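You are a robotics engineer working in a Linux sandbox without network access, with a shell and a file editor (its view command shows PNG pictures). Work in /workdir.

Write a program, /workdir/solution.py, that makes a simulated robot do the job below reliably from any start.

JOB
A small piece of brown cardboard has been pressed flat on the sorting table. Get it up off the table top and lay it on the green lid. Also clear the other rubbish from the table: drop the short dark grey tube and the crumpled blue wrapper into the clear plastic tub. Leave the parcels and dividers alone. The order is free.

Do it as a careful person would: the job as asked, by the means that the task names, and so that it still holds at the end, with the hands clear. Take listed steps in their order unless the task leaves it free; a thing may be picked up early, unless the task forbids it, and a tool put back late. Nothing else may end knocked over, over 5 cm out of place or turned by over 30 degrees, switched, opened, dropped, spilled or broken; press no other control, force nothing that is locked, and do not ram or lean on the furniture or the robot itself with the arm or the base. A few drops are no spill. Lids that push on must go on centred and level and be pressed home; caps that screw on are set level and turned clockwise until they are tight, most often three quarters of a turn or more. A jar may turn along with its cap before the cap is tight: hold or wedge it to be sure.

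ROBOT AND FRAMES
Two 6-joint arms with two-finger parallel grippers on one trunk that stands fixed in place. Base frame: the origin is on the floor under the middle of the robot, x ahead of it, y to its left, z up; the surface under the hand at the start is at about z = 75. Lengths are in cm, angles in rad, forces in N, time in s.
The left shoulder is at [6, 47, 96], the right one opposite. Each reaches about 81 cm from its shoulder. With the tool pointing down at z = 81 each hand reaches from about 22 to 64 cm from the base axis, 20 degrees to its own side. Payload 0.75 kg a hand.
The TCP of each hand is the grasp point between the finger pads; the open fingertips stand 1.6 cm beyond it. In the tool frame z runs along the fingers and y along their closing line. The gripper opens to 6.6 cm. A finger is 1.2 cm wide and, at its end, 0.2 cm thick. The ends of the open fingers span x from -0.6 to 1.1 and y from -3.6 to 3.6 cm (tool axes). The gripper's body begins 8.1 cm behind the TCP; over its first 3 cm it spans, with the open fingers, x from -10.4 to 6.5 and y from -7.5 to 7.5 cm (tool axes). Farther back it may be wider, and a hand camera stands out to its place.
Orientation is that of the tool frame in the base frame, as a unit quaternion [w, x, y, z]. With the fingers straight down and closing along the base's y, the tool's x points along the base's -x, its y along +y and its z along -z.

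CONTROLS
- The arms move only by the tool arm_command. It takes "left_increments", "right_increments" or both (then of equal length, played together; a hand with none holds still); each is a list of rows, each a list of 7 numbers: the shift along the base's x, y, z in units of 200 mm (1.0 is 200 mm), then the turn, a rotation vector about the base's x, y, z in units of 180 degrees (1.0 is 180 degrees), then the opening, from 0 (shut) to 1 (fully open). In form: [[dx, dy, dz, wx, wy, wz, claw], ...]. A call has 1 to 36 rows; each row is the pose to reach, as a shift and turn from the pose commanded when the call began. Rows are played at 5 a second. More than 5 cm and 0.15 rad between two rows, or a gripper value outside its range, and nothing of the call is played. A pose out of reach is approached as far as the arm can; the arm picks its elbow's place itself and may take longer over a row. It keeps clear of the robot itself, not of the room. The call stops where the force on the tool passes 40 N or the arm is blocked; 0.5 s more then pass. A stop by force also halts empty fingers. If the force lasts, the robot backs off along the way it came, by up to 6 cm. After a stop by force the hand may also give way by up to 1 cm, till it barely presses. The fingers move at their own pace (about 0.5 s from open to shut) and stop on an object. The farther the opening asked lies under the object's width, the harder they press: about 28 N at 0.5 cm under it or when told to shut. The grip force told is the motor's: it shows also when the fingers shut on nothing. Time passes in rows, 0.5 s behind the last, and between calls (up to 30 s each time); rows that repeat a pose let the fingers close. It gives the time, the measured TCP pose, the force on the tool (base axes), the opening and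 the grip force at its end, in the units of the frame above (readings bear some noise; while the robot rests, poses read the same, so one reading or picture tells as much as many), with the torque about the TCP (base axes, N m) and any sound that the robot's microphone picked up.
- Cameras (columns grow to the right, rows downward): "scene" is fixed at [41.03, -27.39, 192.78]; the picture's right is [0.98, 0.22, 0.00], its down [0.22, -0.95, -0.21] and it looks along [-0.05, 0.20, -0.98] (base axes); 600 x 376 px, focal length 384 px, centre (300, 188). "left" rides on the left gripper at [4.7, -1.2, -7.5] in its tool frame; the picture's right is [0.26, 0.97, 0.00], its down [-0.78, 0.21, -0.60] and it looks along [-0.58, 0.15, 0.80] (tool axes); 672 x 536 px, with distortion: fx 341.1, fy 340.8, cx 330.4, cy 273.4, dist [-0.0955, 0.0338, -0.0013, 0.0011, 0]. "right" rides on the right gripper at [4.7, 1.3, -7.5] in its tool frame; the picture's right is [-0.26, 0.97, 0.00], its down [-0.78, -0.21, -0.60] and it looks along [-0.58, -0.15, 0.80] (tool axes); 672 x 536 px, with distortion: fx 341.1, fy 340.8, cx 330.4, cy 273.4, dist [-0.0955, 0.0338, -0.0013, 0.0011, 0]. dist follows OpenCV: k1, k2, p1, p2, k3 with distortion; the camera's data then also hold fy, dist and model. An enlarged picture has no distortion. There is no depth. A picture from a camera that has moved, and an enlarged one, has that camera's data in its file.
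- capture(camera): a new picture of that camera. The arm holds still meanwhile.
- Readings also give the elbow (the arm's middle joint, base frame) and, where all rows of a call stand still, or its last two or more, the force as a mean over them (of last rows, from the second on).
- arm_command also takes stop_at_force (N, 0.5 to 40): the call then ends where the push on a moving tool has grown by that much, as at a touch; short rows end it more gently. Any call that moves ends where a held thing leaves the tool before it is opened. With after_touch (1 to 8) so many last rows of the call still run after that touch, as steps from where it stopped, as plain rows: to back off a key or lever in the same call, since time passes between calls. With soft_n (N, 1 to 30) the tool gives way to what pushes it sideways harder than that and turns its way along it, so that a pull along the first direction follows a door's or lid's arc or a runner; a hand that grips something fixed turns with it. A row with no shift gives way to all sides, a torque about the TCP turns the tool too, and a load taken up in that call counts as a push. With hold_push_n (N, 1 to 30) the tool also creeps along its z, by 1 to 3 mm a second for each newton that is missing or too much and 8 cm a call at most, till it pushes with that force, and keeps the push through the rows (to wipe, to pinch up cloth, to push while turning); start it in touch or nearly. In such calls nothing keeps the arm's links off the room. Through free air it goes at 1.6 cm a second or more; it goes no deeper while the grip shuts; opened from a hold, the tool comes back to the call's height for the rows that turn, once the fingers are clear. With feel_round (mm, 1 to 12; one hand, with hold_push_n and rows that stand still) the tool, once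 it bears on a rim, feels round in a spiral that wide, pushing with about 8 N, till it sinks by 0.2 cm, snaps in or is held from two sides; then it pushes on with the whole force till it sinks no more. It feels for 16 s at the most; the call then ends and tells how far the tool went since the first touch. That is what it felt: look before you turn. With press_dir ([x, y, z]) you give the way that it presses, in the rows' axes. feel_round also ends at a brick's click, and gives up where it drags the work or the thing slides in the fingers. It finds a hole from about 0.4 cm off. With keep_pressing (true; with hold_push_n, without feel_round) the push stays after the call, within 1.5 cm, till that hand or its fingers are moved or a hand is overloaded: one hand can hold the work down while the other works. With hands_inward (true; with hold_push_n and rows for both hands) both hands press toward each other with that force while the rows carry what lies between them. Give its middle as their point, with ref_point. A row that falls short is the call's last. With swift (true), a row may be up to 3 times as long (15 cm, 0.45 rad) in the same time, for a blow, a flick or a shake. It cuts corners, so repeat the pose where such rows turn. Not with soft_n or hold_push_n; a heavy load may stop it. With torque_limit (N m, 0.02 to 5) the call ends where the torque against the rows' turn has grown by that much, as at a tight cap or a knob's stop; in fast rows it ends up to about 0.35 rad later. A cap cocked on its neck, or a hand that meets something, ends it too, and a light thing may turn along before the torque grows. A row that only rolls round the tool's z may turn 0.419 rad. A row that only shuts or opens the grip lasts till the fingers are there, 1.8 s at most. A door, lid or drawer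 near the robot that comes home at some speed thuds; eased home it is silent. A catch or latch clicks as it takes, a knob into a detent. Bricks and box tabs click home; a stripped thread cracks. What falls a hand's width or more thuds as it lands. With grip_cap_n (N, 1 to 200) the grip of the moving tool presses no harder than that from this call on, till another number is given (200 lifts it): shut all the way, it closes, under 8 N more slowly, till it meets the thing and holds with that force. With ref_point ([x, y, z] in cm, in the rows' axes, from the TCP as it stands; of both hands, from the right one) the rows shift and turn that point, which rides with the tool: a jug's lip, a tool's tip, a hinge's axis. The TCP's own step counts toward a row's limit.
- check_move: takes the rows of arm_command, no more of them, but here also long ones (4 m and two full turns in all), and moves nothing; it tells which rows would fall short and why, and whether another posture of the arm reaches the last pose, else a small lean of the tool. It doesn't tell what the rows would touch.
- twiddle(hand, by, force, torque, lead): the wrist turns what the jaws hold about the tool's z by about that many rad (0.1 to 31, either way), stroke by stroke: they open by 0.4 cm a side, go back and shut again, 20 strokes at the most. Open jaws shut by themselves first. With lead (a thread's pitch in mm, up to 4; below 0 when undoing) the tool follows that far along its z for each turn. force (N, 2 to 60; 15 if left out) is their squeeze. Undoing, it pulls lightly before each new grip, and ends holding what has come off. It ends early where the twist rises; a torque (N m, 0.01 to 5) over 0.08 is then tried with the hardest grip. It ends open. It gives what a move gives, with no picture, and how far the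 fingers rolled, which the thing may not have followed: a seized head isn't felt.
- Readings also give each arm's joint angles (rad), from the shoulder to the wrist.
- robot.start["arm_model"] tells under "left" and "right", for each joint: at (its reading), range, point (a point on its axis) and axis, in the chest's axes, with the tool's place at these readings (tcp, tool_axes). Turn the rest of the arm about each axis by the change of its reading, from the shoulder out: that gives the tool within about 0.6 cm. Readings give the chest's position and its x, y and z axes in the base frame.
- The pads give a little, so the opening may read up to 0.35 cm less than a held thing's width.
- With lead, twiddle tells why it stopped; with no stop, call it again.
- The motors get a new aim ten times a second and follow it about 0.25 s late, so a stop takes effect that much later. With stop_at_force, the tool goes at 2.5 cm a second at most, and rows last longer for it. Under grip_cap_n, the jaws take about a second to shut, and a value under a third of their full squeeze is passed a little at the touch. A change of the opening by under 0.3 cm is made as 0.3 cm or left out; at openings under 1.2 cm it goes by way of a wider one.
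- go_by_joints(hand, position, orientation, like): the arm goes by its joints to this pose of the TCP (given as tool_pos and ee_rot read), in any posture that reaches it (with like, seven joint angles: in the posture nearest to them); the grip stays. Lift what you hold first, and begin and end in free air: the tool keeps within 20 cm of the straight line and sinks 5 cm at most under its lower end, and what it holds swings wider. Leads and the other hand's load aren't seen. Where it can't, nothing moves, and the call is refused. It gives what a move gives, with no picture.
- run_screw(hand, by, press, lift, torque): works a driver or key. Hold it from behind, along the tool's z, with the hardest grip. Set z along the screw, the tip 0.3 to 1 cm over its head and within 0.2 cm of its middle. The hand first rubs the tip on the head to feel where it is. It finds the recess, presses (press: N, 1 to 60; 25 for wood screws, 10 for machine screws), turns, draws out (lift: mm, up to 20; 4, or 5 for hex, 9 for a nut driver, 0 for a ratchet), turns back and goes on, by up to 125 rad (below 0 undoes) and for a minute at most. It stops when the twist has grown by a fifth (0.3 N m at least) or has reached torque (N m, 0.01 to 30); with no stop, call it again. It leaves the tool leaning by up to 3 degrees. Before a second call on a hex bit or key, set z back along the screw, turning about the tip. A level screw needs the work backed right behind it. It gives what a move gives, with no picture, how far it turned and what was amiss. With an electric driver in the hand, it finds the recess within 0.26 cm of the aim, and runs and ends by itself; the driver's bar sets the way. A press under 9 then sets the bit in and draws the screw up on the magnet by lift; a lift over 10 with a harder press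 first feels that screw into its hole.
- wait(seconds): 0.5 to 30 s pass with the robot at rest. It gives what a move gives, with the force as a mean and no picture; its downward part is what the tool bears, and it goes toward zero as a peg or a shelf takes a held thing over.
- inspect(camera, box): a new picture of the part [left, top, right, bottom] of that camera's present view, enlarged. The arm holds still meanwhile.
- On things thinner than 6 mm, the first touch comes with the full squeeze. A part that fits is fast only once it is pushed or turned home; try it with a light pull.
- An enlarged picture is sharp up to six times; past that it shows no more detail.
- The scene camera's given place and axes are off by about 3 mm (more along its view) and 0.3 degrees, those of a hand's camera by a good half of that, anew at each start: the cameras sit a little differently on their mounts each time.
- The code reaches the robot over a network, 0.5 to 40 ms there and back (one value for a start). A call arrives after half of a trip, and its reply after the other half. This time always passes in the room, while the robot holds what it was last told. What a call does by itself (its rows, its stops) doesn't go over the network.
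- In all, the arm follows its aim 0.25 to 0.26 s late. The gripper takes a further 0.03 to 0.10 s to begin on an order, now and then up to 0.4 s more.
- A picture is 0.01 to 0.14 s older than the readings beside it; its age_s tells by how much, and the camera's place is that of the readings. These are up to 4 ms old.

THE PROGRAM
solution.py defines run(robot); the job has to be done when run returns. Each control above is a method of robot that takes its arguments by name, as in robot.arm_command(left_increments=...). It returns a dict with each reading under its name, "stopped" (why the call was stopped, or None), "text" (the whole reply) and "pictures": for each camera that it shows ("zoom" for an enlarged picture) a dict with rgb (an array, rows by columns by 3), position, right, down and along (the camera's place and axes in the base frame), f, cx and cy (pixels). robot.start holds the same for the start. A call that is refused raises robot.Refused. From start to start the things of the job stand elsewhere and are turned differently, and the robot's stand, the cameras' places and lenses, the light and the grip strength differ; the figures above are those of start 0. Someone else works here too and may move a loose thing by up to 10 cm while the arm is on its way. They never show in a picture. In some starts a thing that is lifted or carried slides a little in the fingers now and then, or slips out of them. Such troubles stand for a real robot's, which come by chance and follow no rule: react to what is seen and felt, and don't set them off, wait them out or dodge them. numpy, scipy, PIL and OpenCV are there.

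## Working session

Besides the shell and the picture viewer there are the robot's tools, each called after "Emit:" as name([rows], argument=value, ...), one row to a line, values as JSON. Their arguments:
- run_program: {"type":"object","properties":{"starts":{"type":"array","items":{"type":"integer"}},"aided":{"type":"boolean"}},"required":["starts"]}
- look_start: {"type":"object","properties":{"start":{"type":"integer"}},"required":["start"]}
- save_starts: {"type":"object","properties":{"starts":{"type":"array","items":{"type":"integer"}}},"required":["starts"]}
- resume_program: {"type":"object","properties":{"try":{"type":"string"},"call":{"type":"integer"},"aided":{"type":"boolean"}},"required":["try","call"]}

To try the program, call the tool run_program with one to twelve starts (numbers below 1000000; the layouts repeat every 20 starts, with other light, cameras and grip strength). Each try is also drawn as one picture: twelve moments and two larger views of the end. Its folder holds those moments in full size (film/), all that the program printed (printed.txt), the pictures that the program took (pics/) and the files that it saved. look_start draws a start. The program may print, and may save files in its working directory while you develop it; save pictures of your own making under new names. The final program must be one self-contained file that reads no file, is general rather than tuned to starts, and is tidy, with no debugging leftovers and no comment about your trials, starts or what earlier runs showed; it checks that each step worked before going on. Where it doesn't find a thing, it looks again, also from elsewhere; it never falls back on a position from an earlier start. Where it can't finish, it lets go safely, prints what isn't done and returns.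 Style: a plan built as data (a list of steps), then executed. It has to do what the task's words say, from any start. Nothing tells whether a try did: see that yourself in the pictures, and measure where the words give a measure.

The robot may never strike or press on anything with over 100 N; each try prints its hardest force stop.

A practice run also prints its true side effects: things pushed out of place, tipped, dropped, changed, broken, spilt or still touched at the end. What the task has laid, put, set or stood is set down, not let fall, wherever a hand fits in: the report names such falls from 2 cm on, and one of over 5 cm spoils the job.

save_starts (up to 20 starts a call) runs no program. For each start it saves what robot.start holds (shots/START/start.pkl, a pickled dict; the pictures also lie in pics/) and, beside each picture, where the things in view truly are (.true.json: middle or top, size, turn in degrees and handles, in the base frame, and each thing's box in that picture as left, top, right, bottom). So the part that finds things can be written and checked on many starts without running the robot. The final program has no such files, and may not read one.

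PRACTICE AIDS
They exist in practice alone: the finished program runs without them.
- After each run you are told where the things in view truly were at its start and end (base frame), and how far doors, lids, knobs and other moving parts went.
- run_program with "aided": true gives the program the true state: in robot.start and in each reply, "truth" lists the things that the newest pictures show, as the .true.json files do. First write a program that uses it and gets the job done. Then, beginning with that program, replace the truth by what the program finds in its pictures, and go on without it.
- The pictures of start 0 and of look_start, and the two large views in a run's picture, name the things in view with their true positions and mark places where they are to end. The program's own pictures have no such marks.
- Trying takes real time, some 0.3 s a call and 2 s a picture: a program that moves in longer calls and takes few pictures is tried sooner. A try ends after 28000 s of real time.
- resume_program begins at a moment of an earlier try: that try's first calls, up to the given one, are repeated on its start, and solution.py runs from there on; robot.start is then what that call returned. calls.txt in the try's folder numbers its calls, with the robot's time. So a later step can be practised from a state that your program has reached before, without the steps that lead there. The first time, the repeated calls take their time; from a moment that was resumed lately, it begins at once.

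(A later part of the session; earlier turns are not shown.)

View /workdir/runs/008_start0/film.png

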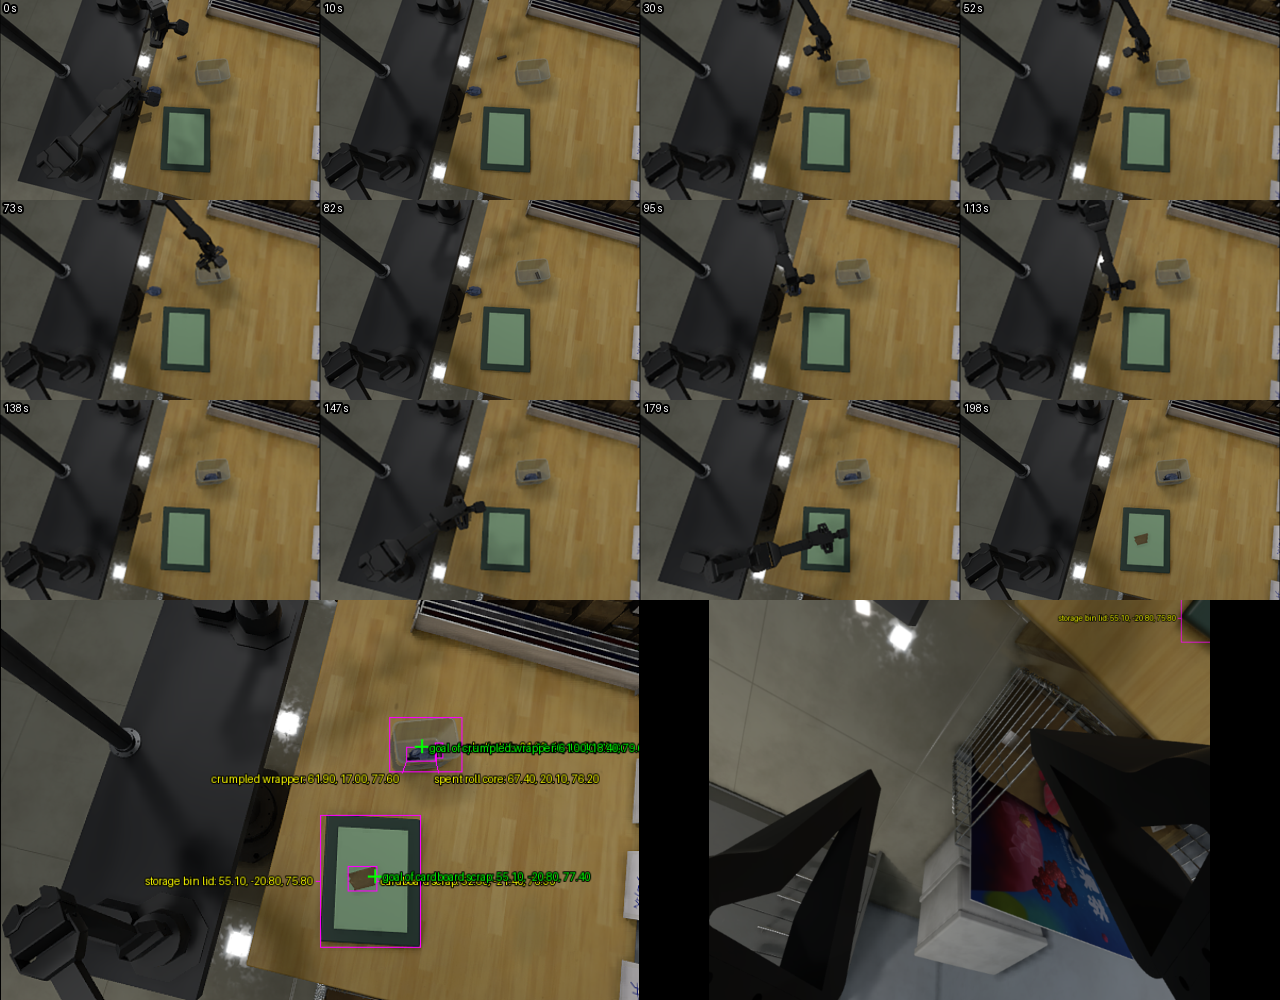

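```bash
cd /workdir && cut -c1-190 runs/008_start0/trace.txt
```

```text
survey tube tub
    1 5.0 l 22 [24.15, 62.17, 106.24] F [9.1, 6.6, 7.2] g 6.6 0.1 
    2 10.3 r 24 [24.27, -62.22, 106.34] F [11.0, -8.2, 6.3] g 6.6 0.0 
    3 capture {'camera': 'scene'} [('cardboard', [30.1, -14.2, 75.2], -157.0, 0), ('spent rol', [43.0, 27.0, 75.8], -60.0, 90), ('crumpled ', [31.0, 2.1, 77.2], -169.0, 0)]
      find cardboard 52.0 (array([ 29.25, -15.34,  75.4 ]), np.float64(27.0))
      find tube 52.0 (array([42.7 , 26.09, 75.85]), np.float64(-150.5))
      find wrapper 52.0 (array([31.2 ,  1.21, 77.25]), np.float64(-167.0))
      find lid 52.0 (array([ 54.7 , -21.39,  76.7 ]), np.float64(99.7))
      find tub 52.0 (array([60.73, 17.5 , 87.5 ]), np.float64(18.2))
    4 inspect {'camera': 'scene', 'box': [299, 67, 502, 194]} [('cardboard', [30.1, -14.2, 75.2], -157.0, 0), ('spent rol', [43.0, 27.0, 75.8], -60.0, 90), ('crumpled ', [31.0, 2.1, 77.2], -
      find tub 4.0 (array([60.56, 17.3 , 87.5 ]), np.float64(18.4))
    5 inspect {'camera': 'scene', 'box': [288, 74, 393, 140]} [('cardboard', [30.1, -14.2, 75.2], -157.0, 0), ('spent rol', [43.0, 27.0, 75.8], -60.0, 90), ('crumpled ', [31.0, 2.1, 77.2], -
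      find tube 4.0 (array([42.7 , 26.05, 75.85]), np.float64(-149.6))
line_up tube tub
    6 19.7 l 36 [41.98, 26.55, 95.85] F [-12.4, 8.6, -3.2] g 6.6 0.2 
    7 20.4 l 1 [42.09, 26.26, 95.8] F [-13.9, 8.6, -4.3] g 6.6 0.1 
    8 21.2 l 1 [42.29, 26.12, 94.37] F [3.2, -2.9, 6.1] g 6.6 0.0 
    9 21.9 l 1 [42.33, 26.0, 93.79] F [3.5, -1.1, 6.7] g 6.6 0.0 
    10 capture {'camera': 'left'} [('cardboard', [30.1, -14.2, 75.2], -157.0, 0), ('spent rol', [43.0, 27.0, 75.8], -60.0, 90), ('crumpled ', [31.0, 2.1, 77.2], -169.0, 0)]
      find tube 5.5 (array([42.47, 27.24, 75.85]), np.float64(-151.9))
    11 23.4 l 3 [42.36, 26.01, 93.62] F [3.5, -1.0, 5.3] g 3.7 0.0 
    12 24.5 l 3 [41.8, 27.13, 87.38] F [2.7, -3.5, 6.0] g 3.7 0.0 
    13 25.2 l 1 [41.93, 27.16, 86.9] F [-0.6, -0.2, 4.7] g 3.7 0.0 
    14 capture {'camera': 'left'} [('cardboard', [30.1, -14.2, 75.2], -157.0, 0), ('spent rol', [43.0, 27.0, 75.8], -60.0, 90), ('crumpled ', [31.0, 2.1, 77.2], -169.0, 0)]
      find tube 3.0 (array([42.61, 27.21, 75.85]), np.float64(-151.7))
    15 26.5 l 3 [42.07, 27.18, 80.63] F [4.5, -2.5, 5.1] g 3.7 0.0 
    16 27.3 l 1 [42.16, 27.12, 80.01] F [2.5, -1.1, 4.8] g 3.7 0.1 
    17 capture {'camera': 'left'} [('cardboard', [30.1, -14.2, 75.2], -157.0, 0), ('spent rol', [43.0, 27.0, 75.8], -60.0, 90), ('crumpled ', [31.0, 2.1, 77.2], -169.0, 0)]
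      find tube 3.0 (array([42.76, 27.22, 75.85]), np.float64(-151.2))
  grasp left [0.  0.  0.  0.  3.7 1.7] skew [-0.11 -1.2   0.  ] offset [0.14 1.15 0.  ]
straddle tube tub
    18 28.1 l 1 [41.91, 27.25, 79.69] F [-13.7, 7.3, 2.0] g 3.7 0.1 
    19 28.9 l 1 [42.14, 27.23, 79.43] F [-10.3, 4.8, 4.1] g 3.7 0.1 
    20 29.6 l 1 [42.46, 27.15, 79.37] F [-6.9, 4.5, 3.8] g 3.7 0.1 
    21 capture {'camera': 'left'} [('cardboard', [30.1, -14.2, 75.2], -157.0, 0), ('spent rol', [43.0, 27.0, 75.8], -60.0, 90), ('crumpled ', [31.0, 2.1, 77.2], -169.0, 0)]
      find tube 2.5 (array([42.84, 27.17, 75.85]), np.float64(-151.7))
feel_down
    22 30.4 l 1 [42.69, 27.03, 79.27] F [-3.5, 1.7, 4.5] g 3.7 0.1 
    23 31.2 l 1 [42.72, 26.99, 79.11] F [-0.1, 0.6, 5.0] g 3.7 0.0 
    24 31.9 l 1 [42.69, 26.87, 78.89] F [4.7, -2.3, 5.5] g 3.7 0.0 
    25 32.6 l 1 [42.57, 26.92, 78.66] F [3.9, -1.0, 5.3] g 3.7 0.0 
    26 33.4 l 1 [42.47, 26.98, 78.36] F [3.0, -0.8, 4.3] g 3.7 0.0 
    27 34.1 l 1 [42.45, 26.95, 78.1] F [1.9, -0.3, 5.4] g 3.7 0.0 
    28 34.8 l 1 [42.45, 26.94, 77.87] F [4.2, -3.4, 5.0] g 3.7 0.0 
    29 35.6 l 1 [42.29, 27.02, 77.44] F [-6.1, 4.6, 3.8] g 3.7 0.0 
    30 36.4 l 1 [42.33, 26.99, 77.14] F [1.9, -0.6, 3.7] g 3.7 0.1 
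    31 37.1 l 1 [42.45, 26.94, 76.99] F [-2.0, 0.6, 5.5] g 3.7 0.2 
    32 37.9 l 1 [42.42, 26.94, 76.79] F [-4.3, 1.4, 5.3] g 3.7 0.0 
    33 38.6 l 1 [42.44, 26.95, 76.67] F [-5.3, 2.5, 8.2] g 3.73 0.8 
    34 39.3 l 1 [42.45, 26.94, 76.67] F [-10.3, 5.2, 12.7] g 3.75 1.4 
    35 40.1 l 1 [42.46, 26.94, 76.66] F [-10.8, 4.4, 11.0] g 3.77 1.7 
  feel_down -> True
take tube tub
    36 46.6 l 6 [42.37, 27.2, 76.64] F [-2.2, 1.4, 16.6] g 3.01 7.6 
    37 47.5 l 2 [42.36, 27.2, 76.64] F [-2.1, 1.8, 16.0] g 2.99 6.6 
    38 48.3 l 1 [42.36, 27.21, 76.64] F [0.6, -0.8, 12.0] g 2.98 6.1 
    39 50.0 l 6 [42.35, 27.22, 76.64] F [-0.6, 0.4, 11.8] g 2.95 5.7 
    40 51.1 l 2 [42.34, 27.24, 76.64] F [-4.8, 2.1, 13.2] g 2.81 4.8 
    41 52.0 l 2 [42.34, 27.25, 76.64] F [-5.9, 2.3, 12.2] g 2.81 4.8 
    42 52.8 l 1 [42.33, 27.25, 76.64] F [-4.6, 2.2, 7.1] g 2.8 5.0 
    43 54.5 l 6 [42.37, 27.25, 76.66] F [-1.6, 1.7, 4.1] g 1.63 7.5 
    44 55.5 l 2 [42.39, 27.24, 76.66] F [-0.4, 0.7, 3.9] g 1.63 7.3 
    45 57.2 l 6 [41.44, 27.64, 78.7] F [-2.0, 0.7, -9.0] g 1.63 7.8 
    46 58.0 l 1 [41.94, 27.31, 79.38] F [-1.4, 1.7, -7.1] g 1.63 7.4 
    47 58.7 l 1 [42.29, 27.04, 79.61] F [-1.7, 1.5, -7.2] g 1.63 7.4 
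carry_to_tub tube tub
    48 59.6 l 1 [42.34, 27.01, 79.65] F [-1.0, 1.6, -6.6] g 1.63 7.7 
    49 61.6 l 7 [42.89, 26.66, 91.88] F [-1.1, 1.2, -9.2] g 1.63 7.5 
has_moved tub
    50 inspect {'camera': 'scene', 'box': [256, 41, 543, 221]} [('cardboard', [30.1, -14.2, 75.2], -157.0, 0), ('spent rol', [43.4, 26.7, 91.0], -60.0, 88), ('crumpled ', [31.0, 2.1, 77.2], 
      find tub 12.0 (array([60.57, 17.35, 87.5 ]), np.float64(18.1))
  has_moved -> False
    51 66.7 l 22 [59.93, 18.59, 92.78] F [-18.9, 8.5, -0.1] g 1.63 7.1 
    52 67.4 l 1 [60.59, 18.62, 93.05] F [-19.9, 9.8, -3.2] g 1.63 6.8 
has_moved tub
    53 inspect {'camera': 'scene', 'box': [256, 41, 543, 221]} [('cardboard', [30.1, -14.2, 75.2], -157.0, 0), ('spent rol', [60.4, 18.4, 92.2], 51.0, 55), ('crumpled ', [31.0, 2.1, 77.2], -
      find tub 12.0 (array([60.51, 17.3 , 87.5 ]), np.float64(18.2))
  has_moved -> False
  drop [60.6  18.39 88.34] [-0.48 61.64 88.34 -0.26 -0.26 -0.5   0.  ]
drop_in tube tub
    54 69.2 l 5 [60.9, 18.39, 88.99] F [4.7, -1.8, 5.7] g 1.63 7.5 
    55 71.3 l 3 [60.91, 18.47, 88.96] F [4.0, -2.1, 0.6] g 3.73 0.1  heard: thud
    56 72.7 l 4 [60.39, 18.5, 89.22] F [-4.5, 3.6, -7.7] g 3.73 0.0 
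confirm tube tub
survey tube tub
    57 73.8 l 3 [60.71, 18.27, 94.73] F [-2.4, 1.2, -9.0] g 3.73 0.1 
    58 79.9 l 28 [24.03, 62.26, 106.34] F [8.7, 6.6, 3.6] g 3.73 0.1 
    59 capture {'camera': 'scene'} [('cardboard', [30.1, -14.2, 75.2], -157.0, 0), ('spent rol', [66.7, 19.6, 76.2], -149.0, 90), ('crumpled ', [31.0, 2.1, 77.2], -169.0, 0)]
      find cardboard 52.0 (array([ 29.12, -15.34,  75.4 ]), np.float64(27.0))
      find tube 52.0 (array([66.03, 19.23, 75.85]), np.float64(121.1))
      find wrapper 52.0 (array([31.2 ,  1.21, 77.25]), np.float64(-167.0))
      find lid 52.0 (array([ 54.68, -21.42,  76.7 ]), np.float64(99.9))
      find tub 52.0 (array([60.73, 17.53, 87.5 ]), np.float64(17.8))
    60 inspect {'camera': 'scene', 'box': [299, 67, 502, 194]} [('cardboard', [30.1, -14.2, 75.2], -157.0, 0), ('spent rol', [66.7, 19.6, 76.2], -149.0, 90), ('crumpled ', [31.0, 2.1, 77.2],
      find tub 4.0 (array([60.56, 17.3 , 87.5 ]), np.float64(18.3))
    61 inspect {'camera': 'scene', 'box': [356, 109, 460, 175]} [('cardboard', [30.1, -14.2, 75.2], -157.0, 0), ('spent rol', [66.7, 19.6, 76.2], -149.0, 90), ('crumpled ', [31.0, 2.1, 77.2]
      find tube 4.0 (array([65.88, 19.09, 75.85]), np.float64(120.0))
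survey wrapper tub
    62 capture {'camera': 'scene'} [('cardboard', [30.1, -14.2, 75.2], -157.0, 0), ('spent rol', [66.7, 19.6, 76.2], -149.0, 90), ('crumpled ', [31.0, 2.1, 77.2], -169.0, 0)]
      find cardboard 52.0 (array([ 29.14, -15.38,  75.4 ]), np.float64(27.0))
      find tube 52.0 (array([66.02, 19.23, 75.85]), np.float64(121.1))
      find wrapper 52.0 (array([31.2 ,  1.21, 77.25]), np.float64(-167.2))
      find lid 52.0 (array([ 54.7 , -21.41,  76.7 ]), np.float64(99.8))
      find tub 52.0 (array([60.71, 17.49, 87.5 ]), np.float64(18.0))
    63 inspect {'camera': 'scene', 'box': [298, 67, 502, 194]} [('cardboard', [30.1, -14.2, 75.2], -157.0, 0), ('spent rol', [66.7, 19.6, 76.2], -149.0, 90), ('crumpled ', [31.0, 2.1, 77.2],
      find tub 4.0 (array([60.6 , 17.32, 87.5 ]), np.float64(18.2))
    64 inspect {'camera': 'scene', 'box': [223, 129, 355, 212]} [('cardboard', [30.1, -14.2, 75.2], -157.0, 0), ('spent rol', [66.7, 19.6, 76.2], -149.0, 90), ('crumpled ', [31.0, 2.1, 77.2]
      find wrapper 4.0 (array([31.16,  1.18, 77.25]), np.float64(-163.8))
line_up wrapper tub
    65 89.9 l 32 [31.41, 1.78, 95.62] F [-10.3, 21.7, -6.1] g 6.6 0.1 
    66 90.7 l 1 [31.45, 1.61, 94.11] F [2.8, -3.5, 6.5] g 6.6 0.0 
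    67 91.4 l 1 [31.22, 1.41, 93.29] F [-11.4, 20.8, -4.7] g 6.6 0.1 
    68 capture {'camera': 'left'} [('cardboard', [30.1, -14.2, 75.2], -157.0, 0), ('spent rol', [66.7, 19.6, 76.2], -149.0, 90), ('crumpled ', [31.0, 2.1, 77.2], -169.0, 0)]
      find wrapper 5.5 (array([31.24,  2.9 , 77.25]), np.float64(-165.9))
    69 92.4 l 2 [31.24, 3.16, 87.33] F [7.5, -15.2, 0.3] g 6.6 0.0 
    70 93.1 l 1 [31.39, 3.35, 87.28] F [-4.4, 7.1, -6.5] g 6.6 0.0 
    71 93.9 l 1 [31.61, 3.21, 87.85] F [-5.4, 8.0, -7.1] g 6.6 0.1 
    72 capture {'camera': 'left'} [('cardboard', [30.1, -14.2, 75.2], -157.0, 0), ('spent rol', [66.7, 19.6, 76.2], -149.0, 90), ('crumpled ', [31.0, 2.1, 77.2], -169.0, 0)]
      find wrapper 3.0 (array([31.29,  2.87, 77.25]), np.float64(-166.2))
    73 95.1 l 3 [31.68, 3.25, 83.13] F [2.4, -3.4, 5.7] g 6.6 0.1 
    74 95.8 l 1 [31.45, 3.36, 82.37] F [-9.6, 16.6, 0.6] g 6.6 0.0 
    75 96.5 l 1 [31.4, 2.98, 82.49] F [-10.5, 17.3, 0.6] g 6.6 0.1 
    76 capture {'camera': 'left'} [('cardboard', [30.1, -14.2, 75.2], -157.0, 0), ('spent rol', [66.7, 19.6, 76.2], -149.0, 90), ('crumpled ', [31.0, 2.1, 77.2], -169.0, 0)]
      find wrapper 3.0 (array([31.52,  2.78, 77.25]), np.float64(-167.4))
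  grasp left [3.14 0.   0.   0.   6.6  5.8 ] skew [-0.63 -1.52  0.  ] offset [0.47 1.5  0.  ]
straddle wrapper tub
    77 97.3 l 1 [31.55, 3.21, 82.09] F [-10.8, 16.8, 0.3] g 6.6 0.1 
    78 98.0 l 1 [31.89, 3.03, 82.07] F [-11.2, 17.9, 1.0] g 6.6 0.1 
    79 98.8 l 1 [31.98, 2.87, 82.18] F [-10.9, 17.9, -0.3] g 6.6 0.0 
    80 capture {'camera': 'left'} [('cardboard', [30.1, -14.2, 75.2], -157.0, 0), ('spent rol', [66.7, 19.6, 76.2], -149.0, 90), ('crumpled ', [31.0, 2.1, 77.2], -169.0, 0)]
      find wrapper 2.5 (array([31.69,  2.72, 77.25]), np.float64(-167.3))
feel_down
    81 99.6 l 1 [32.03, 2.88, 81.83] F [-11.7, 18.0, 0.7] g 6.6 0.1 
    82 100.3 l 1 [32.08, 2.85, 81.46] F [-11.2, 18.0, 1.0] g 6.6 0.1 
    83 101.0 l 1 [32.21, 2.65, 81.32] F [3.9, -6.7, 4.8] g 6.6 0.1 
    84 101.8 l 1 [32.22, 2.63, 81.17] F [1.7, -1.7, 4.3] g 6.6 0.1 
    85 102.5 l 1 [32.13, 2.77, 80.77] F [-0.4, 1.6, 3.6] g 6.6 0.1 
    86 103.2 l 1 [32.13, 2.8, 80.56] F [3.1, -5.1, 4.7] g 6.6 0.0 
    87 104.0 l 1 [32.11, 2.78, 80.15] F [2.6, -4.3, 4.4] g 6.6 0.2 
    88 104.7 l 1 [32.08, 2.85, 79.76] F [3.5, -4.2, 5.2] g 6.6 0.1 
    89 105.4 l 1 [32.1, 2.92, 79.42] F [3.5, -5.1, 5.3] g 6.6 0.1 
    90 106.2 l 1 [32.09, 2.9, 79.11] F [2.3, -3.4, 4.7] g 6.6 0.0 
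    91 106.9 l 1 [32.01, 3.03, 78.59] F [-3.8, 4.9, 4.6] g 6.6 0.0 
    92 107.6 l 1 [31.95, 3.11, 78.06] F [-8.3, 15.4, 3.6] g 6.6 0.0 
    93 108.4 l 1 [32.09, 2.81, 77.87] F [-5.2, 9.1, 4.8] g 6.6 0.2 
    94 109.1 l 1 [32.04, 2.81, 77.48] F [-6.5, 11.6, 4.9] g 6.6 0.0 
    95 109.8 l 1 [31.99, 2.84, 77.12] F [-7.9, 13.1, 5.2] g 6.6 0.1 
  feel_down -> False
take wrapper tub
    96 113.2 l 6 [32.04, 2.65, 77.08] F [0.9, 0.4, 7.1] g 4.76 7.3 
    97 114.1 l 2 [32.04, 2.64, 77.08] F [0.4, 0.4, 6.1] g 4.62 7.7 
    98 115.0 l 2 [32.05, 2.63, 77.09] F [-3.5, 6.2, 3.9] g 4.57 8.0 
    99 116.8 l 6 [31.67, 3.52, 78.75] F [11.9, -17.6, -6.1] g 4.54 7.8 
    100 117.6 l 1 [31.56, 3.42, 79.21] F [-1.6, 2.9, -8.6] g 4.54 7.8 
    101 118.3 l 1 [31.82, 3.04, 79.79] F [-3.1, 3.2, -8.5] g 4.54 7.7 
carry_to_tub wrapper tub
    102 120.1 l 5 [38.82, 6.77, 80.78] F [-7.7, 9.9, -3.1] g 4.54 8.5 
    103 121.9 l 6 [39.07, 6.51, 90.6] F [-1.9, 1.0, -7.9] g 4.54 8.1 
has_moved tub
    104 inspect {'camera': 'scene', 'box': [256, 41, 543, 221]} [('cardboard', [30.1, -14.2, 75.2], -157.0, 0), ('spent rol', [66.7, 19.6, 76.2], -149.0, 90), ('crumpled ', [38.2, 5.7, 90.8]
      find tub 12.0 (array([60.64, 17.36, 87.5 ]), np.float64(18.0))
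  has_moved -> False
    105 125.4 l 14 [61.23, 18.84, 90.95] F [12.5, -8.0, 0.2] g 4.47 8.6 
    106 126.1 l 1 [61.35, 18.83, 91.47] F [-5.7, 1.9, -7.2] g 4.46 7.9 
    107 126.9 l 1 [61.64, 18.73, 92.59] F [-9.2, 3.1, -6.7] g 4.47 8.3 
has_moved tub
    108 inspect {'camera': 'scene', 'box': [256, 41, 543, 221]} [('cardboard', [30.1, -14.2, 75.2], -157.0, 0), ('spent rol', [66.7, 19.6, 76.2], -149.0, 90), ('crumpled ', [60.6, 18.3, 92.9
      find tub 12.0 (array([60.57, 17.32, 87.5 ]), np.float64(198.1))
  has_moved -> False
  drop [61.72 18.7  92.13] [-0.47 62.49 92.13  0.52 -0.25 -0.5   0.  ]
drop_in wrapper tub
    109 127.9 l 1 [61.7, 18.77, 92.65] F [-10.4, 4.1, -2.8] g 4.46 8.4 
    110 130.1 l 3 [61.72, 18.83, 92.67] F [3.8, -1.8, 1.6] g 6.56 0.0 
    111 131.4 l 4 [61.89, 18.71, 94.37] F [-3.2, 1.2, -9.0] g 6.56 0.1 
confirm wrapper tub
survey wrapper tub
    112 132.1 l 1 [61.88, 18.75, 94.58] F [-2.7, 0.1, -8.7] g 6.56 0.0 
    113 138.3 l 28 [24.19, 62.25, 106.34] F [8.0, 5.5, 4.5] g 6.56 0.0 
    114 capture {'camera': 'scene'} [('cardboard', [30.1, -14.2, 75.2], -157.0, 0), ('spent rol', [67.4, 20.1, 76.2], -162.0, 90), ('crumpled ', [61.9, 17.0, 77.6], -150.0, 0)]
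      find cardboard 52.0 (array([ 29.16, -15.42,  75.4 ]), np.float64(27.0))
      find tube 52.0 (array([ 50.68, -52.92,  75.85]), np.float64(-174.5))
      find wrapper 52.0 (array([62.24, 17.23, 77.25]), np.float64(-162.5))
      find lid 52.0 (array([ 54.72, -21.37,  76.7 ]), np.float64(99.5))
      find tub 52.0 (array([60.72, 17.47, 87.5 ]), np.float64(18.2))
    115 inspect {'camera': 'scene', 'box': [298, 67, 502, 194]} [('cardboard', [30.1, -14.2, 75.2], -157.0, 0), ('spent rol', [67.4, 20.1, 76.2], -162.0, 90), ('crumpled ', [61.9, 17.0, 77.6
      find tub 4.0 (array([60.54, 17.37, 87.5 ]), np.float64(18.0))
    116 inspect {'camera': 'scene', 'box': [334, 104, 459, 183]} [('cardboard', [30.1, -14.2, 75.2], -157.0, 0), ('spent rol', [67.4, 20.1, 76.2], -162.0, 90), ('crumpled ', [61.9, 17.0, 77.
      find wrapper 4.0 (array([62.12, 17.26, 77.25]), np.float64(-161.9))
survey cardboard lid
    117 capture {'camera': 'scene'} [('cardboard', [30.1, -14.2, 75.2], -157.0, 0), ('spent rol', [67.4, 20.1, 76.2], -162.0, 90), ('crumpled ', [61.9, 17.0, 77.6], -150.0, 0)]
      find cardboard 52.0 (array([ 29.14, -15.36,  75.4 ]), np.float64(25.5))
      find tube 52.0 (array([ 50.83, -52.92,  75.85]), np.float64(-175.4))
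      find wrapper 52.0 (array([62.19, 17.22, 77.25]), np.float64(-161.8))
      find lid 52.0 (array([ 54.68, -21.41,  76.7 ]), np.float64(99.9))
      find tub 52.0 (array([60.74, 17.44, 87.5 ]), np.float64(18.4))
    118 inspect {'camera': 'scene', 'box': [183, 156, 514, 364]} [('cardboard', [30.1, -14.2, 75.2], -157.0, 0), ('spent rol', [67.4, 20.1, 76.2], -162.0, 90), ('crumpled ', [61.9, 17.0, 77.
      find lid 4.0 (array([ 54.67, -21.37,  76.7 ]), np.float64(99.7))
    119 inspect {'camera': 'scene', 'box': [209, 183, 332, 260]} [('cardboard', [30.1, -14.2, 75.2], -157.0, 0), ('spent rol', [67.4, 20.1, 76.2], -162.0, 90), ('crumpled ', [61.9, 17.0, 77.
      find cardboard 4.0 (array([ 29.41, -15.3 ,  75.4 ]), np.float64(27.0))
make_room cardboard lid
line_up cardboard lid
    120 146.5 r 23 [29.53, -15.77, 95.88] F [-9.6, -11.8, -1.4] g 6.6 0.1 
    121 147.2 r 1 [29.81, -15.27, 94.42] F [2.7, 1.3, 7.1] g 6.6 0.0 
    122 147.9 r 1 [29.66, -15.18, 93.81] F [0.2, 0.0, 6.1] g 6.6 0.0 
    123 capture {'camera': 'right'} [('cardboard', [30.1, -14.2, 75.2], -157.0, 0), ('spent rol', [67.4, 20.1, 76.2], -162.0, 90), ('crumpled ', [61.9, 17.0, 77.6], -150.0, 0)]
      find cardboard 5.5 (array([ 30.09, -14.19,  75.4 ]), np.float64(28.5))
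    124 149.3 r 3 [30.43, -14.03, 86.79] F [1.5, 3.0, 7.1] g 6.6 0.0 
    125 150.0 r 1 [30.43, -13.99, 86.32] F [2.7, 3.5, 7.0] g 6.6 0.0 
    126 capture {'camera': 'right'} [('cardboard', [30.1, -14.2, 75.2], -157.0, 0), ('spent rol', [67.4, 20.1, 76.2], -162.0, 90), ('crumpled ', [61.9, 17.0, 77.6], -150.0, 0)]
      find cardboard 3.0 (array([ 30.08, -14.25,  75.4 ]), np.float64(28.5))
    127 151.3 r 3 [30.35, -14.14, 79.17] F [1.9, 3.3, 5.5] g 6.6 0.0 
    128 152.1 r 1 [30.35, -14.16, 78.72] F [1.6, 2.7, 6.6] g 6.6 0.1 
    129 capture {'camera': 'right'} [('cardboard', [30.1, -14.2, 75.2], -157.0, 0), ('spent rol', [67.4, 20.1, 76.2], -162.0, 90), ('crumpled ', [61.9, 17.0, 77.6], -150.0, 0)]
      find cardboard 3.0 (array([ 30.08, -14.25,  75.4 ]), np.float64(28.5))
  grasp right [0.  0.  0.  0.  6.6 4.9] skew [-0.21  0.03  0.  ] offset [0.67 1.03 0.  ]
straddle cardboard lid
    130 153.0 r 1 [30.38, -14.14, 78.64] F [3.4, 4.3, 5.2] g 6.6 0.1 
    131 153.7 r 1 [30.3, -14.28, 78.17] F [-4.4, -5.2, 4.3] g 6.6 0.0 
    132 154.5 r 1 [30.29, -14.38, 77.93] F [-8.2, -11.7, 3.0] g 6.6 0.0 
    133 155.2 r 1 [30.3, -14.28, 77.9] F [-9.2, -13.8, 4.0] g 6.6 0.0 
    134 155.9 r 1 [30.33, -14.17, 77.96] F [-9.1, -13.3, 2.3] g 6.6 0.1 
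    135 capture {'camera': 'right'} [('cardboard', [30.1, -14.2, 75.2], -157.0, 0), ('spent rol', [67.4, 20.1, 76.2], -162.0, 90), ('crumpled ', [61.9, 17.0, 77.6], -150.0, 0)]
      find cardboard 2.5 (array([ 30.09, -14.24,  75.4 ]), np.float64(28.5))
feel_down
    136 156.8 r 1 [30.48, -14.1, 77.79] F [-9.1, -13.4, 2.7] g 6.6 0.1 
    137 157.6 r 1 [30.41, -14.15, 77.46] F [-8.4, -11.1, 4.3] g 6.6 0.1 
    138 158.3 r 1 [30.5, -13.98, 77.36] F [-4.0, -7.4, 5.0] g 6.6 0.1 
    139 159.0 r 1 [30.52, -13.96, 77.07] F [-3.3, -6.8, 6.3] g 6.6 0.1 
    140 159.8 r 1 [30.58, -13.82, 77.02] F [1.0, 1.3, 5.2] g 6.6 0.1 
    141 160.5 r 1 [30.59, -13.83, 76.86] F [2.4, 3.9, 6.5] g 6.6 0.0 
    142 161.2 r 1 [30.49, -13.95, 76.69] F [2.3, 2.9, 7.8] g 6.6 0.1 
    143 162.0 r 1 [30.5, -13.95, 76.67] F [-2.9, -1.9, 12.4] g 6.59 0.2 
    144 162.7 r 1 [30.5, -13.95, 76.67] F [-2.5, -1.6, 8.4] g 6.59 0.1 
  feel_down -> True
    145 capture {'camera': 'right'} [('cardboard', [30.1, -14.2, 75.2], -157.0, 0), ('spent rol', [67.4, 20.1, 76.2], -162.0, 90), ('crumpled ', [61.9, 17.0, 77.6], -150.0, 0)]
      find cardboard 2.5 (array([ 30.02, -14.31,  75.4 ]), np.float64(28.5))
take cardboard lid
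    146 169.4 r 6 [30.32, -13.83, 76.66] F [2.4, 5.0, 11.3] g 5.0 3.7 
    147 170.3 r 2 [30.32, -13.84, 76.66] F [1.4, 4.5, 11.4] g 4.98 3.3 
    148 172.2 r 7 [30.06, -14.66, 78.96] F [8.0, 11.4, -9.5] g 4.96 2.1 
    149 173.0 r 1 [30.16, -14.62, 79.45] F [6.4, 6.7, -8.2] g 4.96 2.7 
carry_to_lid cardboard lid
has_moved lid
    150 inspect {'camera': 'scene', 'box': [141, 115, 556, 376]} [('cardboard', [29.8, -14.9, 78.0], -157.0, 1), ('spent rol', [67.4, 20.1, 76.2], -162.0, 90), ('crumpled ', [61.9, 17.0, 77.
      find lid 12.0 (array([ 54.7 , -21.36,  76.7 ]), np.float64(99.7))
  has_moved -> False
    151 177.2 r 18 [52.83, -20.99, 79.85] F [-21.7, -12.1, 1.8] g 4.96 2.7 
has_moved lid
    152 inspect {'camera': 'scene', 'box': [141, 115, 556, 376]} [('cardboard', [52.5, -21.1, 78.0], -157.0, 10), ('spent rol', [67.4, 20.1, 76.2], -162.0, 90), ('crumpled ', [61.9, 17.0, 77
      find lid 12.0 None
  has_moved -> False
lay_down cardboard lid
feel_down
    153 178.0 r 1 [52.76, -21.02, 79.6] F [-16.3, -7.6, 3.8] g 4.96 2.7 
    154 178.7 r 1 [52.76, -21.02, 79.32] F [-16.3, -8.3, 3.8] g 4.96 3.2 
    155 179.4 r 1 [52.79, -21.02, 78.99] F [-20.6, -10.4, 4.6] g 4.96 2.5 
    156 180.2 r 1 [52.94, -20.96, 78.87] F [-14.7, -8.0, 4.4] g 4.95 2.3 
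    157 180.9 r 1 [53.01, -20.91, 78.77] F [-8.7, -3.6, 4.7] g 4.95 2.4 
    158 181.7 r 1 [53.14, -20.85, 78.74] F [3.3, 2.3, 5.4] g 4.95 2.5 
    159 182.4 r 1 [53.03, -20.91, 78.43] F [10.7, 5.9, 4.9] g 4.97 3.4 
    160 183.1 r 1 [53.01, -20.9, 78.35] F [-5.7, -3.1, 5.1] g 4.95 2.2 
    161 183.9 r 1 [53.0, -20.91, 78.33] F [-0.5, -0.6, 8.3] g 4.96 3.0 
    162 184.7 r 1 [52.95, -20.95, 78.34] F [9.4, 4.5, 10.5] g 4.95 2.4 
    163 185.4 r 1 [52.95, -20.95, 78.34] F [8.8, 4.3, 10.1] g 4.95 2.2 
  feel_down -> True
    164 187.6 r 3 [52.91, -20.85, 78.36] F [8.2, 3.6, 1.2] g 6.54 0.1 
    165 188.9 r 4 [51.85, -21.46, 78.44] F [-4.9, -3.3, -6.1] g 6.55 0.1 
confirm cardboard lid
survey cardboard lid
    166 191.2 r 9 [52.64, -21.06, 95.41] F [-4.4, -4.1, -8.6] g 6.55 0.1 
    167 196.6 r 24 [24.4, -62.21, 106.23] F [10.8, -8.3, 4.9] g 6.55 0.0 
    168 capture {'camera': 'scene'} [('cardboard', [52.6, -21.4, 76.9], -157.0, 0), ('spent rol', [67.4, 20.1, 76.2], -162.0, 90), ('crumpled ', [61.9, 17.0, 77.6], -150.0, 0)]
      find cardboard 52.0 (array([ 52.41, -22.39,  75.4 ]), np.float64(28.5))
      find tube 52.0 (array([ 50.87, -52.88,  75.85]), np.float64(-175.7))
      find wrapper 52.0 (array([62.25, 17.22, 77.25]), np.float64(-162.2))
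      find lid 52.0 (array([ 54.62, -21.88,  76.7 ]), np.float64(99.7))
      find tub 52.0 (array([60.75, 17.48, 87.5 ]), np.float64(18.2))
    169 inspect {'camera': 'scene', 'box': [183, 158, 514, 365]} [('cardboard', [52.6, -21.4, 76.9], -157.0, 0), ('spent rol', [67.4, 20.1, 76.2], -162.0, 90), ('crumpled ', [61.9, 17.0, 77.
      find lid 4.0 (array([ 54.6 , -21.84,  76.7 ]), np.float64(99.8))
    170 inspect {'camera': 'scene', 'box': [278, 223, 402, 300]} [('cardboard', [52.6, -21.4, 76.9], -157.0, 0), ('spent rol', [67.4, 20.1, 76.2], -162.0, 90), ('crumpled ', [61.9, 17.0, 77.
      find cardboard 4.0 (array([ 52.24, -22.47,  77.1 ]), np.float64(27.0))
cpu 11.586633755
```

```bash
cd /workdir && grep -v "find \(lid\|cardboard\|wrapper\) 52" runs/008_start6/trace.txt | sed -n '1,135p' | sed "s/('cardboard[^)]*), //; s/{'camera': //; s/np.float64//" | cut -c1-150
```

```text
survey tube tub
    1 5.2 l 23 [24.19, 62.38, 106.42] F [9.2, 7.3, 4.3] g 6.59 0.1 
    2 11.0 r 26 [24.24, -62.19, 106.4] F [10.6, -6.7, 5.2] g 6.59 0.1 
    3 capture 'scene'} [('spent rol', [38.0, 17.0, 75.8], -60.0, 90), ('crumpled ', [27.2, 5.7, 77.2], -53.0, 0)]
      find tube 52.0 (array([38.26, 17.  , 75.85]), (-150.7))
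      find tub 52.0 (array([63.98,  8.18, 87.5 ]), (165.6))
    4 inspect 'scene', 'box': [246, 226, 485, 376]} [('spent rol', [38.0, 17.0, 75.8], -60.0, 90), ('crumpled ', [27.2, 5.7, 77.2], -53.0, 0)]
      find tub 4.0 (array([64.  ,  8.14, 87.5 ]), (165.6))
    5 inspect 'scene', 'box': [342, 174, 463, 250]} [('spent rol', [38.0, 17.0, 75.8], -60.0, 90), ('crumpled ', [27.2, 5.7, 77.2], -53.0, 0)]
      find tube 4.0 (array([38.19, 17.05, 75.85]), (-150.6))
line_up tube tub
    6 17.4 l 22 [38.1, 17.73, 95.8] F [-12.3, 12.1, -2.4] g 6.59 0.1 
    7 18.2 l 1 [38.35, 17.51, 94.35] F [3.8, -2.3, 6.9] g 6.59 0.2 
    8 18.9 l 1 [38.35, 17.5, 93.61] F [-8.4, 7.3, -0.8] g 6.59 0.0 
    9 capture 'left'} [('spent rol', [38.0, 17.0, 75.8], -60.0, 90), ('crumpled ', [27.2, 5.7, 77.2], -53.0, 0)]
      find tube 5.5 (array([37.  , 16.55, 75.85]), (-146.9))
    10 20.4 l 3 [38.3, 17.53, 93.44] F [-12.4, 11.3, -3.2] g 3.71 0.0 
    11 21.5 l 3 [37.41, 17.05, 87.51] F [3.5, -1.9, 6.3] g 3.71 0.0 
    12 22.5 l 1 [37.33, 16.91, 86.83] F [-2.1, 2.7, 2.6] g 3.71 0.0 
    13 capture 'left'} [('spent rol', [38.0, 17.0, 75.8], -60.0, 90), ('crumpled ', [27.2, 5.7, 77.2], -53.0, 0)]
      find tube 3.0 (array([37.47, 16.99, 75.85]), (-146.2))
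    14 23.7 l 3 [37.9, 17.24, 80.44] F [3.1, -3.4, 5.5] g 3.71 0.1 
    15 24.5 l 1 [37.82, 17.37, 79.97] F [0.3, -0.5, 5.2] g 3.71 0.0 
    16 capture 'left'} [('spent rol', [32.8, 18.1, 75.8], -82.0, 90), ('crumpled ', [27.2, 5.7, 77.2], -53.0, 0)]
      find tube 3.0 None
SETBACK it is not where it was seen
recover
    17 27.1 l 10 [37.57, 17.55, 96.25] F [-1.4, 2.4, -9.0] g 3.71 0.1 
    18 32.1 l 22 [24.26, 62.25, 106.29] F [9.4, 7.4, 4.1] g 3.71 0.0 
survey tube tub
    19 capture 'scene'} [('spent rol', [32.8, 18.1, 75.8], -82.0, 90), ('crumpled ', [27.2, 5.7, 77.2], -53.0, 0)]
      find tube 52.0 (array([32.91, 18.19, 75.85]), (-173.2))
      find tub 52.0 (array([63.99,  8.17, 87.5 ]), (165.8))
    20 inspect 'scene', 'box': [245, 226, 485, 376]} [('spent rol', [32.8, 18.1, 75.8], -82.0, 90), ('crumpled ', [27.2, 5.7, 77.2], -53.0, 0)]
      find tub 4.0 (array([63.97,  8.12, 87.5 ]), (165.5))
    21 inspect 'scene', 'box': [349, 157, 469, 232]} [('spent rol', [32.8, 18.1, 75.8], -82.0, 90), ('crumpled ', [27.2, 5.7, 77.2], -53.0, 0)]
      find tube 4.0 (array([32.92, 18.16, 75.85]), (-173.0))
line_up tube tub
    22 38.3 l 21 [32.97, 18.61, 95.93] F [-9.9, 11.8, -2.3] g 6.59 0.0 
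    23 39.1 l 1 [33.28, 18.25, 94.51] F [2.4, -2.8, 5.8] g 6.59 0.1 
    24 39.8 l 1 [33.26, 18.28, 93.85] F [-1.2, 2.1, 3.8] g 6.59 0.0 
    25 capture 'left'} [('spent rol', [32.8, 18.1, 75.8], -82.0, 90), ('crumpled ', [27.2, 5.7, 77.2], -53.0, 0)]
      find tube 5.5 (array([31.74, 17.57, 75.85]), (-168.8))
    26 41.3 l 3 [33.27, 18.29, 93.69] F [-4.0, 2.5, 0.8] g 3.71 0.1 
    27 42.4 l 3 [32.02, 17.63, 87.54] F [3.6, -2.8, 5.6] g 3.71 0.0 
    28 43.2 l 1 [32.01, 17.6, 86.96] F [2.5, -3.2, 7.1] g 3.71 0.2 
    29 capture 'left'} [('spent rol', [32.8, 18.1, 75.8], -82.0, 90), ('crumpled ', [27.2, 5.7, 77.2], -53.0, 0)]
      find tube 3.0 (array([32.19, 18.07, 75.85]), (-168.4))
    30 44.4 l 3 [32.34, 18.06, 80.42] F [3.0, -4.6, 5.2] g 3.71 0.0 
    31 45.2 l 1 [32.32, 18.27, 79.9] F [1.2, -1.5, 5.5] g 3.71 0.1 
    32 capture 'left'} [('spent rol', [32.8, 18.1, 75.8], -82.0, 90), ('crumpled ', [27.2, 5.7, 77.2], -53.0, 0)]
      find tube 3.0 (array([32.85, 18.39, 75.85]), (-167.8))
  grasp left [3.14 0.   0.   0.   3.7  1.7 ] skew [ 3.33 -4.58  0.  ] offset [0.22 0.49 0.  ]
straddle tube tub
    33 46.2 l 2 [33.0, 19.08, 79.6] F [-9.7, 8.8, 3.0] g 3.71 0.1 
    34 47.0 l 1 [33.28, 18.91, 79.43] F [-11.8, 9.4, 2.7] g 3.71 0.1 
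    35 47.8 l 1 [33.43, 18.74, 79.37] F [-11.7, 10.3, 2.5] g 3.71 0.0 
    36 capture 'left'} [('spent rol', [32.8, 18.1, 75.8], -82.0, 90), ('crumpled ', [27.2, 5.7, 77.2], -53.0, 0)]
      find tube 2.5 (array([33.39, 18.39, 75.85]), (-167.3))
feel_down
    37 48.6 l 1 [33.56, 18.61, 79.05] F [-11.0, 10.8, 2.3] g 3.71 0.1 
    38 49.4 l 1 [33.79, 18.49, 78.97] F [-7.4, 7.8, 3.8] g 3.71 0.1 
    39 50.1 l 1 [33.81, 18.53, 78.65] F [-11.1, 10.1, 4.4] g 3.71 0.1 
    40 50.9 l 1 [33.8, 18.52, 78.52] F [-9.8, 9.6, 5.0] g 3.71 0.1 
    41 51.6 l 1 [33.84, 18.47, 78.31] F [-8.9, 7.8, 4.9] g 3.71 0.0 
    42 52.4 l 1 [34.02, 18.35, 78.14] F [-2.8, 3.3, 5.5] g 3.71 0.0 
    43 53.1 l 1 [34.01, 18.31, 77.94] F [-2.3, 1.9, 4.4] g 3.71 0.1 
    44 53.8 l 1 [33.94, 18.34, 77.77] F [-1.1, 0.5, 4.2] g 3.71 0.0 
    45 54.6 l 1 [33.81, 18.45, 77.61] F [4.1, -3.4, 5.5] g 3.71 0.0 
    46 55.3 l 1 [33.82, 18.51, 77.39] F [4.5, -3.1, 6.0] g 3.71 0.2 
    47 56.0 l 1 [33.68, 18.6, 77.0] F [0.7, 0.3, 5.6] g 3.71 0.1 
    48 56.8 l 1 [33.65, 18.61, 76.87] F [-4.3, 4.5, 7.6] g 3.71 0.5 
    49 57.5 l 1 [33.67, 18.58, 76.86] F [-12.6, 11.4, 15.6] g 3.74 1.5 
    50 58.3 l 1 [33.67, 18.57, 76.86] F [-10.2, 8.2, 13.5] g 3.78 2.0 
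  feel_down -> True
take tube tub
    51 64.8 l 6 [33.66, 19.01, 76.83] F [-4.7, 7.5, 21.7] g 2.84 7.0 
    52 65.8 l 2 [33.65, 19.01, 76.83] F [-5.3, 7.4, 21.0] g 2.84 5.8 
    53 66.7 l 1 [33.65, 19.03, 76.83] F [-5.3, 8.4, 14.3] g 2.81 5.3 
    54 68.9 l 6 [33.63, 19.09, 76.83] F [-0.4, 5.8, 17.4] g 2.66 6.3 
    55 69.9 l 2 [33.63, 19.1, 76.83] F [-1.6, 6.4, 16.6] g 2.66 6.2 
    56 71.1 l 1 [33.61, 19.2, 76.82] F [-5.5, 8.3, 11.6] g 2.45 6.6 
    57 72.9 l 6 [33.6, 19.01, 76.84] F [-7.0, 7.8, 4.3] g 1.62 7.5 
    58 73.8 l 2 [33.63, 18.93, 76.87] F [-6.9, 7.6, 4.4] g 1.62 7.4 
    59 75.5 l 6 [33.5, 18.86, 79.48] F [11.0, -9.3, -7.8] g 1.62 6.7 
    60 76.3 l 1 [33.3, 18.99, 79.56] F [0.6, 0.7, -8.5] g 1.62 8.2 
    61 77.0 l 1 [33.33, 18.81, 79.77] F [-2.0, 2.7, -8.5] g 1.62 7.3 
carry_to_tub tube tub
    62 78.7 l 5 [41.38, 15.97, 80.81] F [-15.0, 11.3, 1.7] g 1.62 7.6 
    63 80.6 l 7 [41.53, 15.89, 91.97] F [-2.4, 2.7, -10.0] g 1.62 7.5 
has_moved tub
    64 inspect 'scene', 'box': [195, 163, 534, 376]} [('spent rol', [40.8, 15.5, 90.9], -80.0, 91), ('crumpled ', [27.2, 5.7, 77.2], -53.0, 0)]
      find tub 12.0 (array([63.99,  8.16, 87.5 ]), (165.8))
  has_moved -> False
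    65 84.0 l 13 [63.6, 8.98, 92.97] F [-24.1, 14.6, -1.5] g 1.62 7.2 
    66 84.7 l 1 [64.0, 8.83, 92.72] F [16.1, -9.6, 4.1] g 1.62 7.2 
    67 85.4 l 1 [64.03, 8.84, 92.36] F [21.1, -12.0, 1.3] g 1.62 6.8 
    68 86.2 l 1 [63.99, 8.89, 91.99] F [27.7, -16.6, -0.9] g 1.62 7.5 
    69 86.9 l 1 [63.91, 8.87, 92.45] F [-3.8, 1.9, -8.8] g 1.62 7.4 
    70 87.8 l 1 [63.9, 8.71, 93.11] F [7.5, -4.3, -5.1] g 1.62 7.4 
has_moved tub
    71 inspect 'scene', 'box': [195, 163, 534, 376]} [('spent rol', [63.4, 7.7, 91.8], -126.0, 139), ('crumpled ', [27.2, 5.7, 77.2], -53.0, 0)]
      find tub 12.0 (array([64.01,  8.03, 87.5 ]), (166.7))
  has_moved -> False
  drop [63.95  8.77 89.8 ] [-0.58 69.4  89.8   0.   -0.46 -0.7   0.  ]
drop_in tube tub
    72 89.3 l 4 [63.92, 8.63, 91.84] F [17.0, -9.5, 1.2] g 1.62 7.2 
SETBACK the hand does not get into the tub's mouth
recover
feel_down
    73 90.0 l 1 [63.87, 8.64, 91.58] F [15.9, -9.4, 1.6] g 1.62 7.7 
    74 90.8 l 1 [63.92, 8.61, 91.67] F [7.3, -5.2, 2.9] g 1.62 6.8 
    75 91.5 l 1 [63.99, 8.59, 91.63] F [11.0, -6.1, 4.3] g 1.62 7.6 
    76 92.2 l 1 [63.94, 8.62, 91.59] F [0.6, 1.1, 1.1] g 1.62 7.4 
    77 93.0 l 1 [63.95, 8.62, 91.58] F [4.5, -3.2, 5.8] g 1.62 7.2 
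    78 93.7 l 1 [63.93, 8.59, 91.17] F [6.7, -4.4, 5.3] g 1.62 7.3 
    79 94.5 l 1 [63.89, 8.63, 90.56] F [-8.0, 4.4, 2.6] g 1.62 7.3 
    80 95.2 l 1 [63.97, 8.62, 90.45] F [5.7, -3.2, 5.3] g 1.62 7.5 
    81 96.0 l 1 [63.84, 8.75, 90.03] F [-2.9, 0.9, 4.1] g 1.62 7.6 
    82 96.7 l 1 [63.82, 8.74, 89.53] F [-8.4, 5.4, 2.8] g 1.62 7.2 
    83 97.4 l 1 [63.85, 8.73, 89.17] F [-6.5, 4.1, 3.4] g 1.62 7.5 
    84 98.2 l 1 [63.83, 8.57, 88.77] F [-8.8, 5.4, 4.0] g 1.62 7.5 
    85 98.9 l 1 [63.9, 8.55, 88.3] F [-9.2, 5.7, 3.1] g 1.62 7.0 
    86 99.8 l 1 [64.06, 8.51, 88.31] F [2.5, -2.9, 5.0] g 1.62 7.1 
    87 100.6 l 1 [64.06, 8.56, 88.06] F [5.7, -3.9, 5.8] g 1.62 7.1 
    88 101.4 l 1 [63.92, 8.68, 87.59] F [3.9, -3.1, 3.7] g 1.62 7.1 
    89 102.2 l 1 [63.8, 8.66, 87.19] F [-9.4, 6.0, 2.6] g 1.62 8.2 
    90 102.9 l 1 [63.78, 8.74, 86.48] F [-14.7, 9.9, 3.7] g 1.62 7.8 
    91 103.7 l 1 [63.89, 8.62, 86.32] F [-9.1, 4.8, 4.8] g 1.62 7.5 
    92 104.4 l 1 [63.92, 8.62, 85.89] F [-8.6, 5.2, 5.3] g 1.62 7.6 
    93 105.1 l 1 [63.95, 8.64, 85.52] F [-8.8, 5.8, 4.6] g 1.62 7.0 
    94 105.9 l 1 [64.09, 8.46, 85.69] F [6.0, -3.4, 4.7] g 1.62 7.1 
    95 106.6 l 1 [64.0, 8.51, 85.28] F [5.2, -3.9, 5.0] g 1.62 8.0 
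    96 107.3 l 1 [64.05, 8.74, 84.96] F [6.1, -2.0, 4.9] g 1.62 7.9 
    97 108.1 l 1 [63.93, 8.64, 84.63] F [6.2, -3.3, 4.7] g 1.62 7.1 
```

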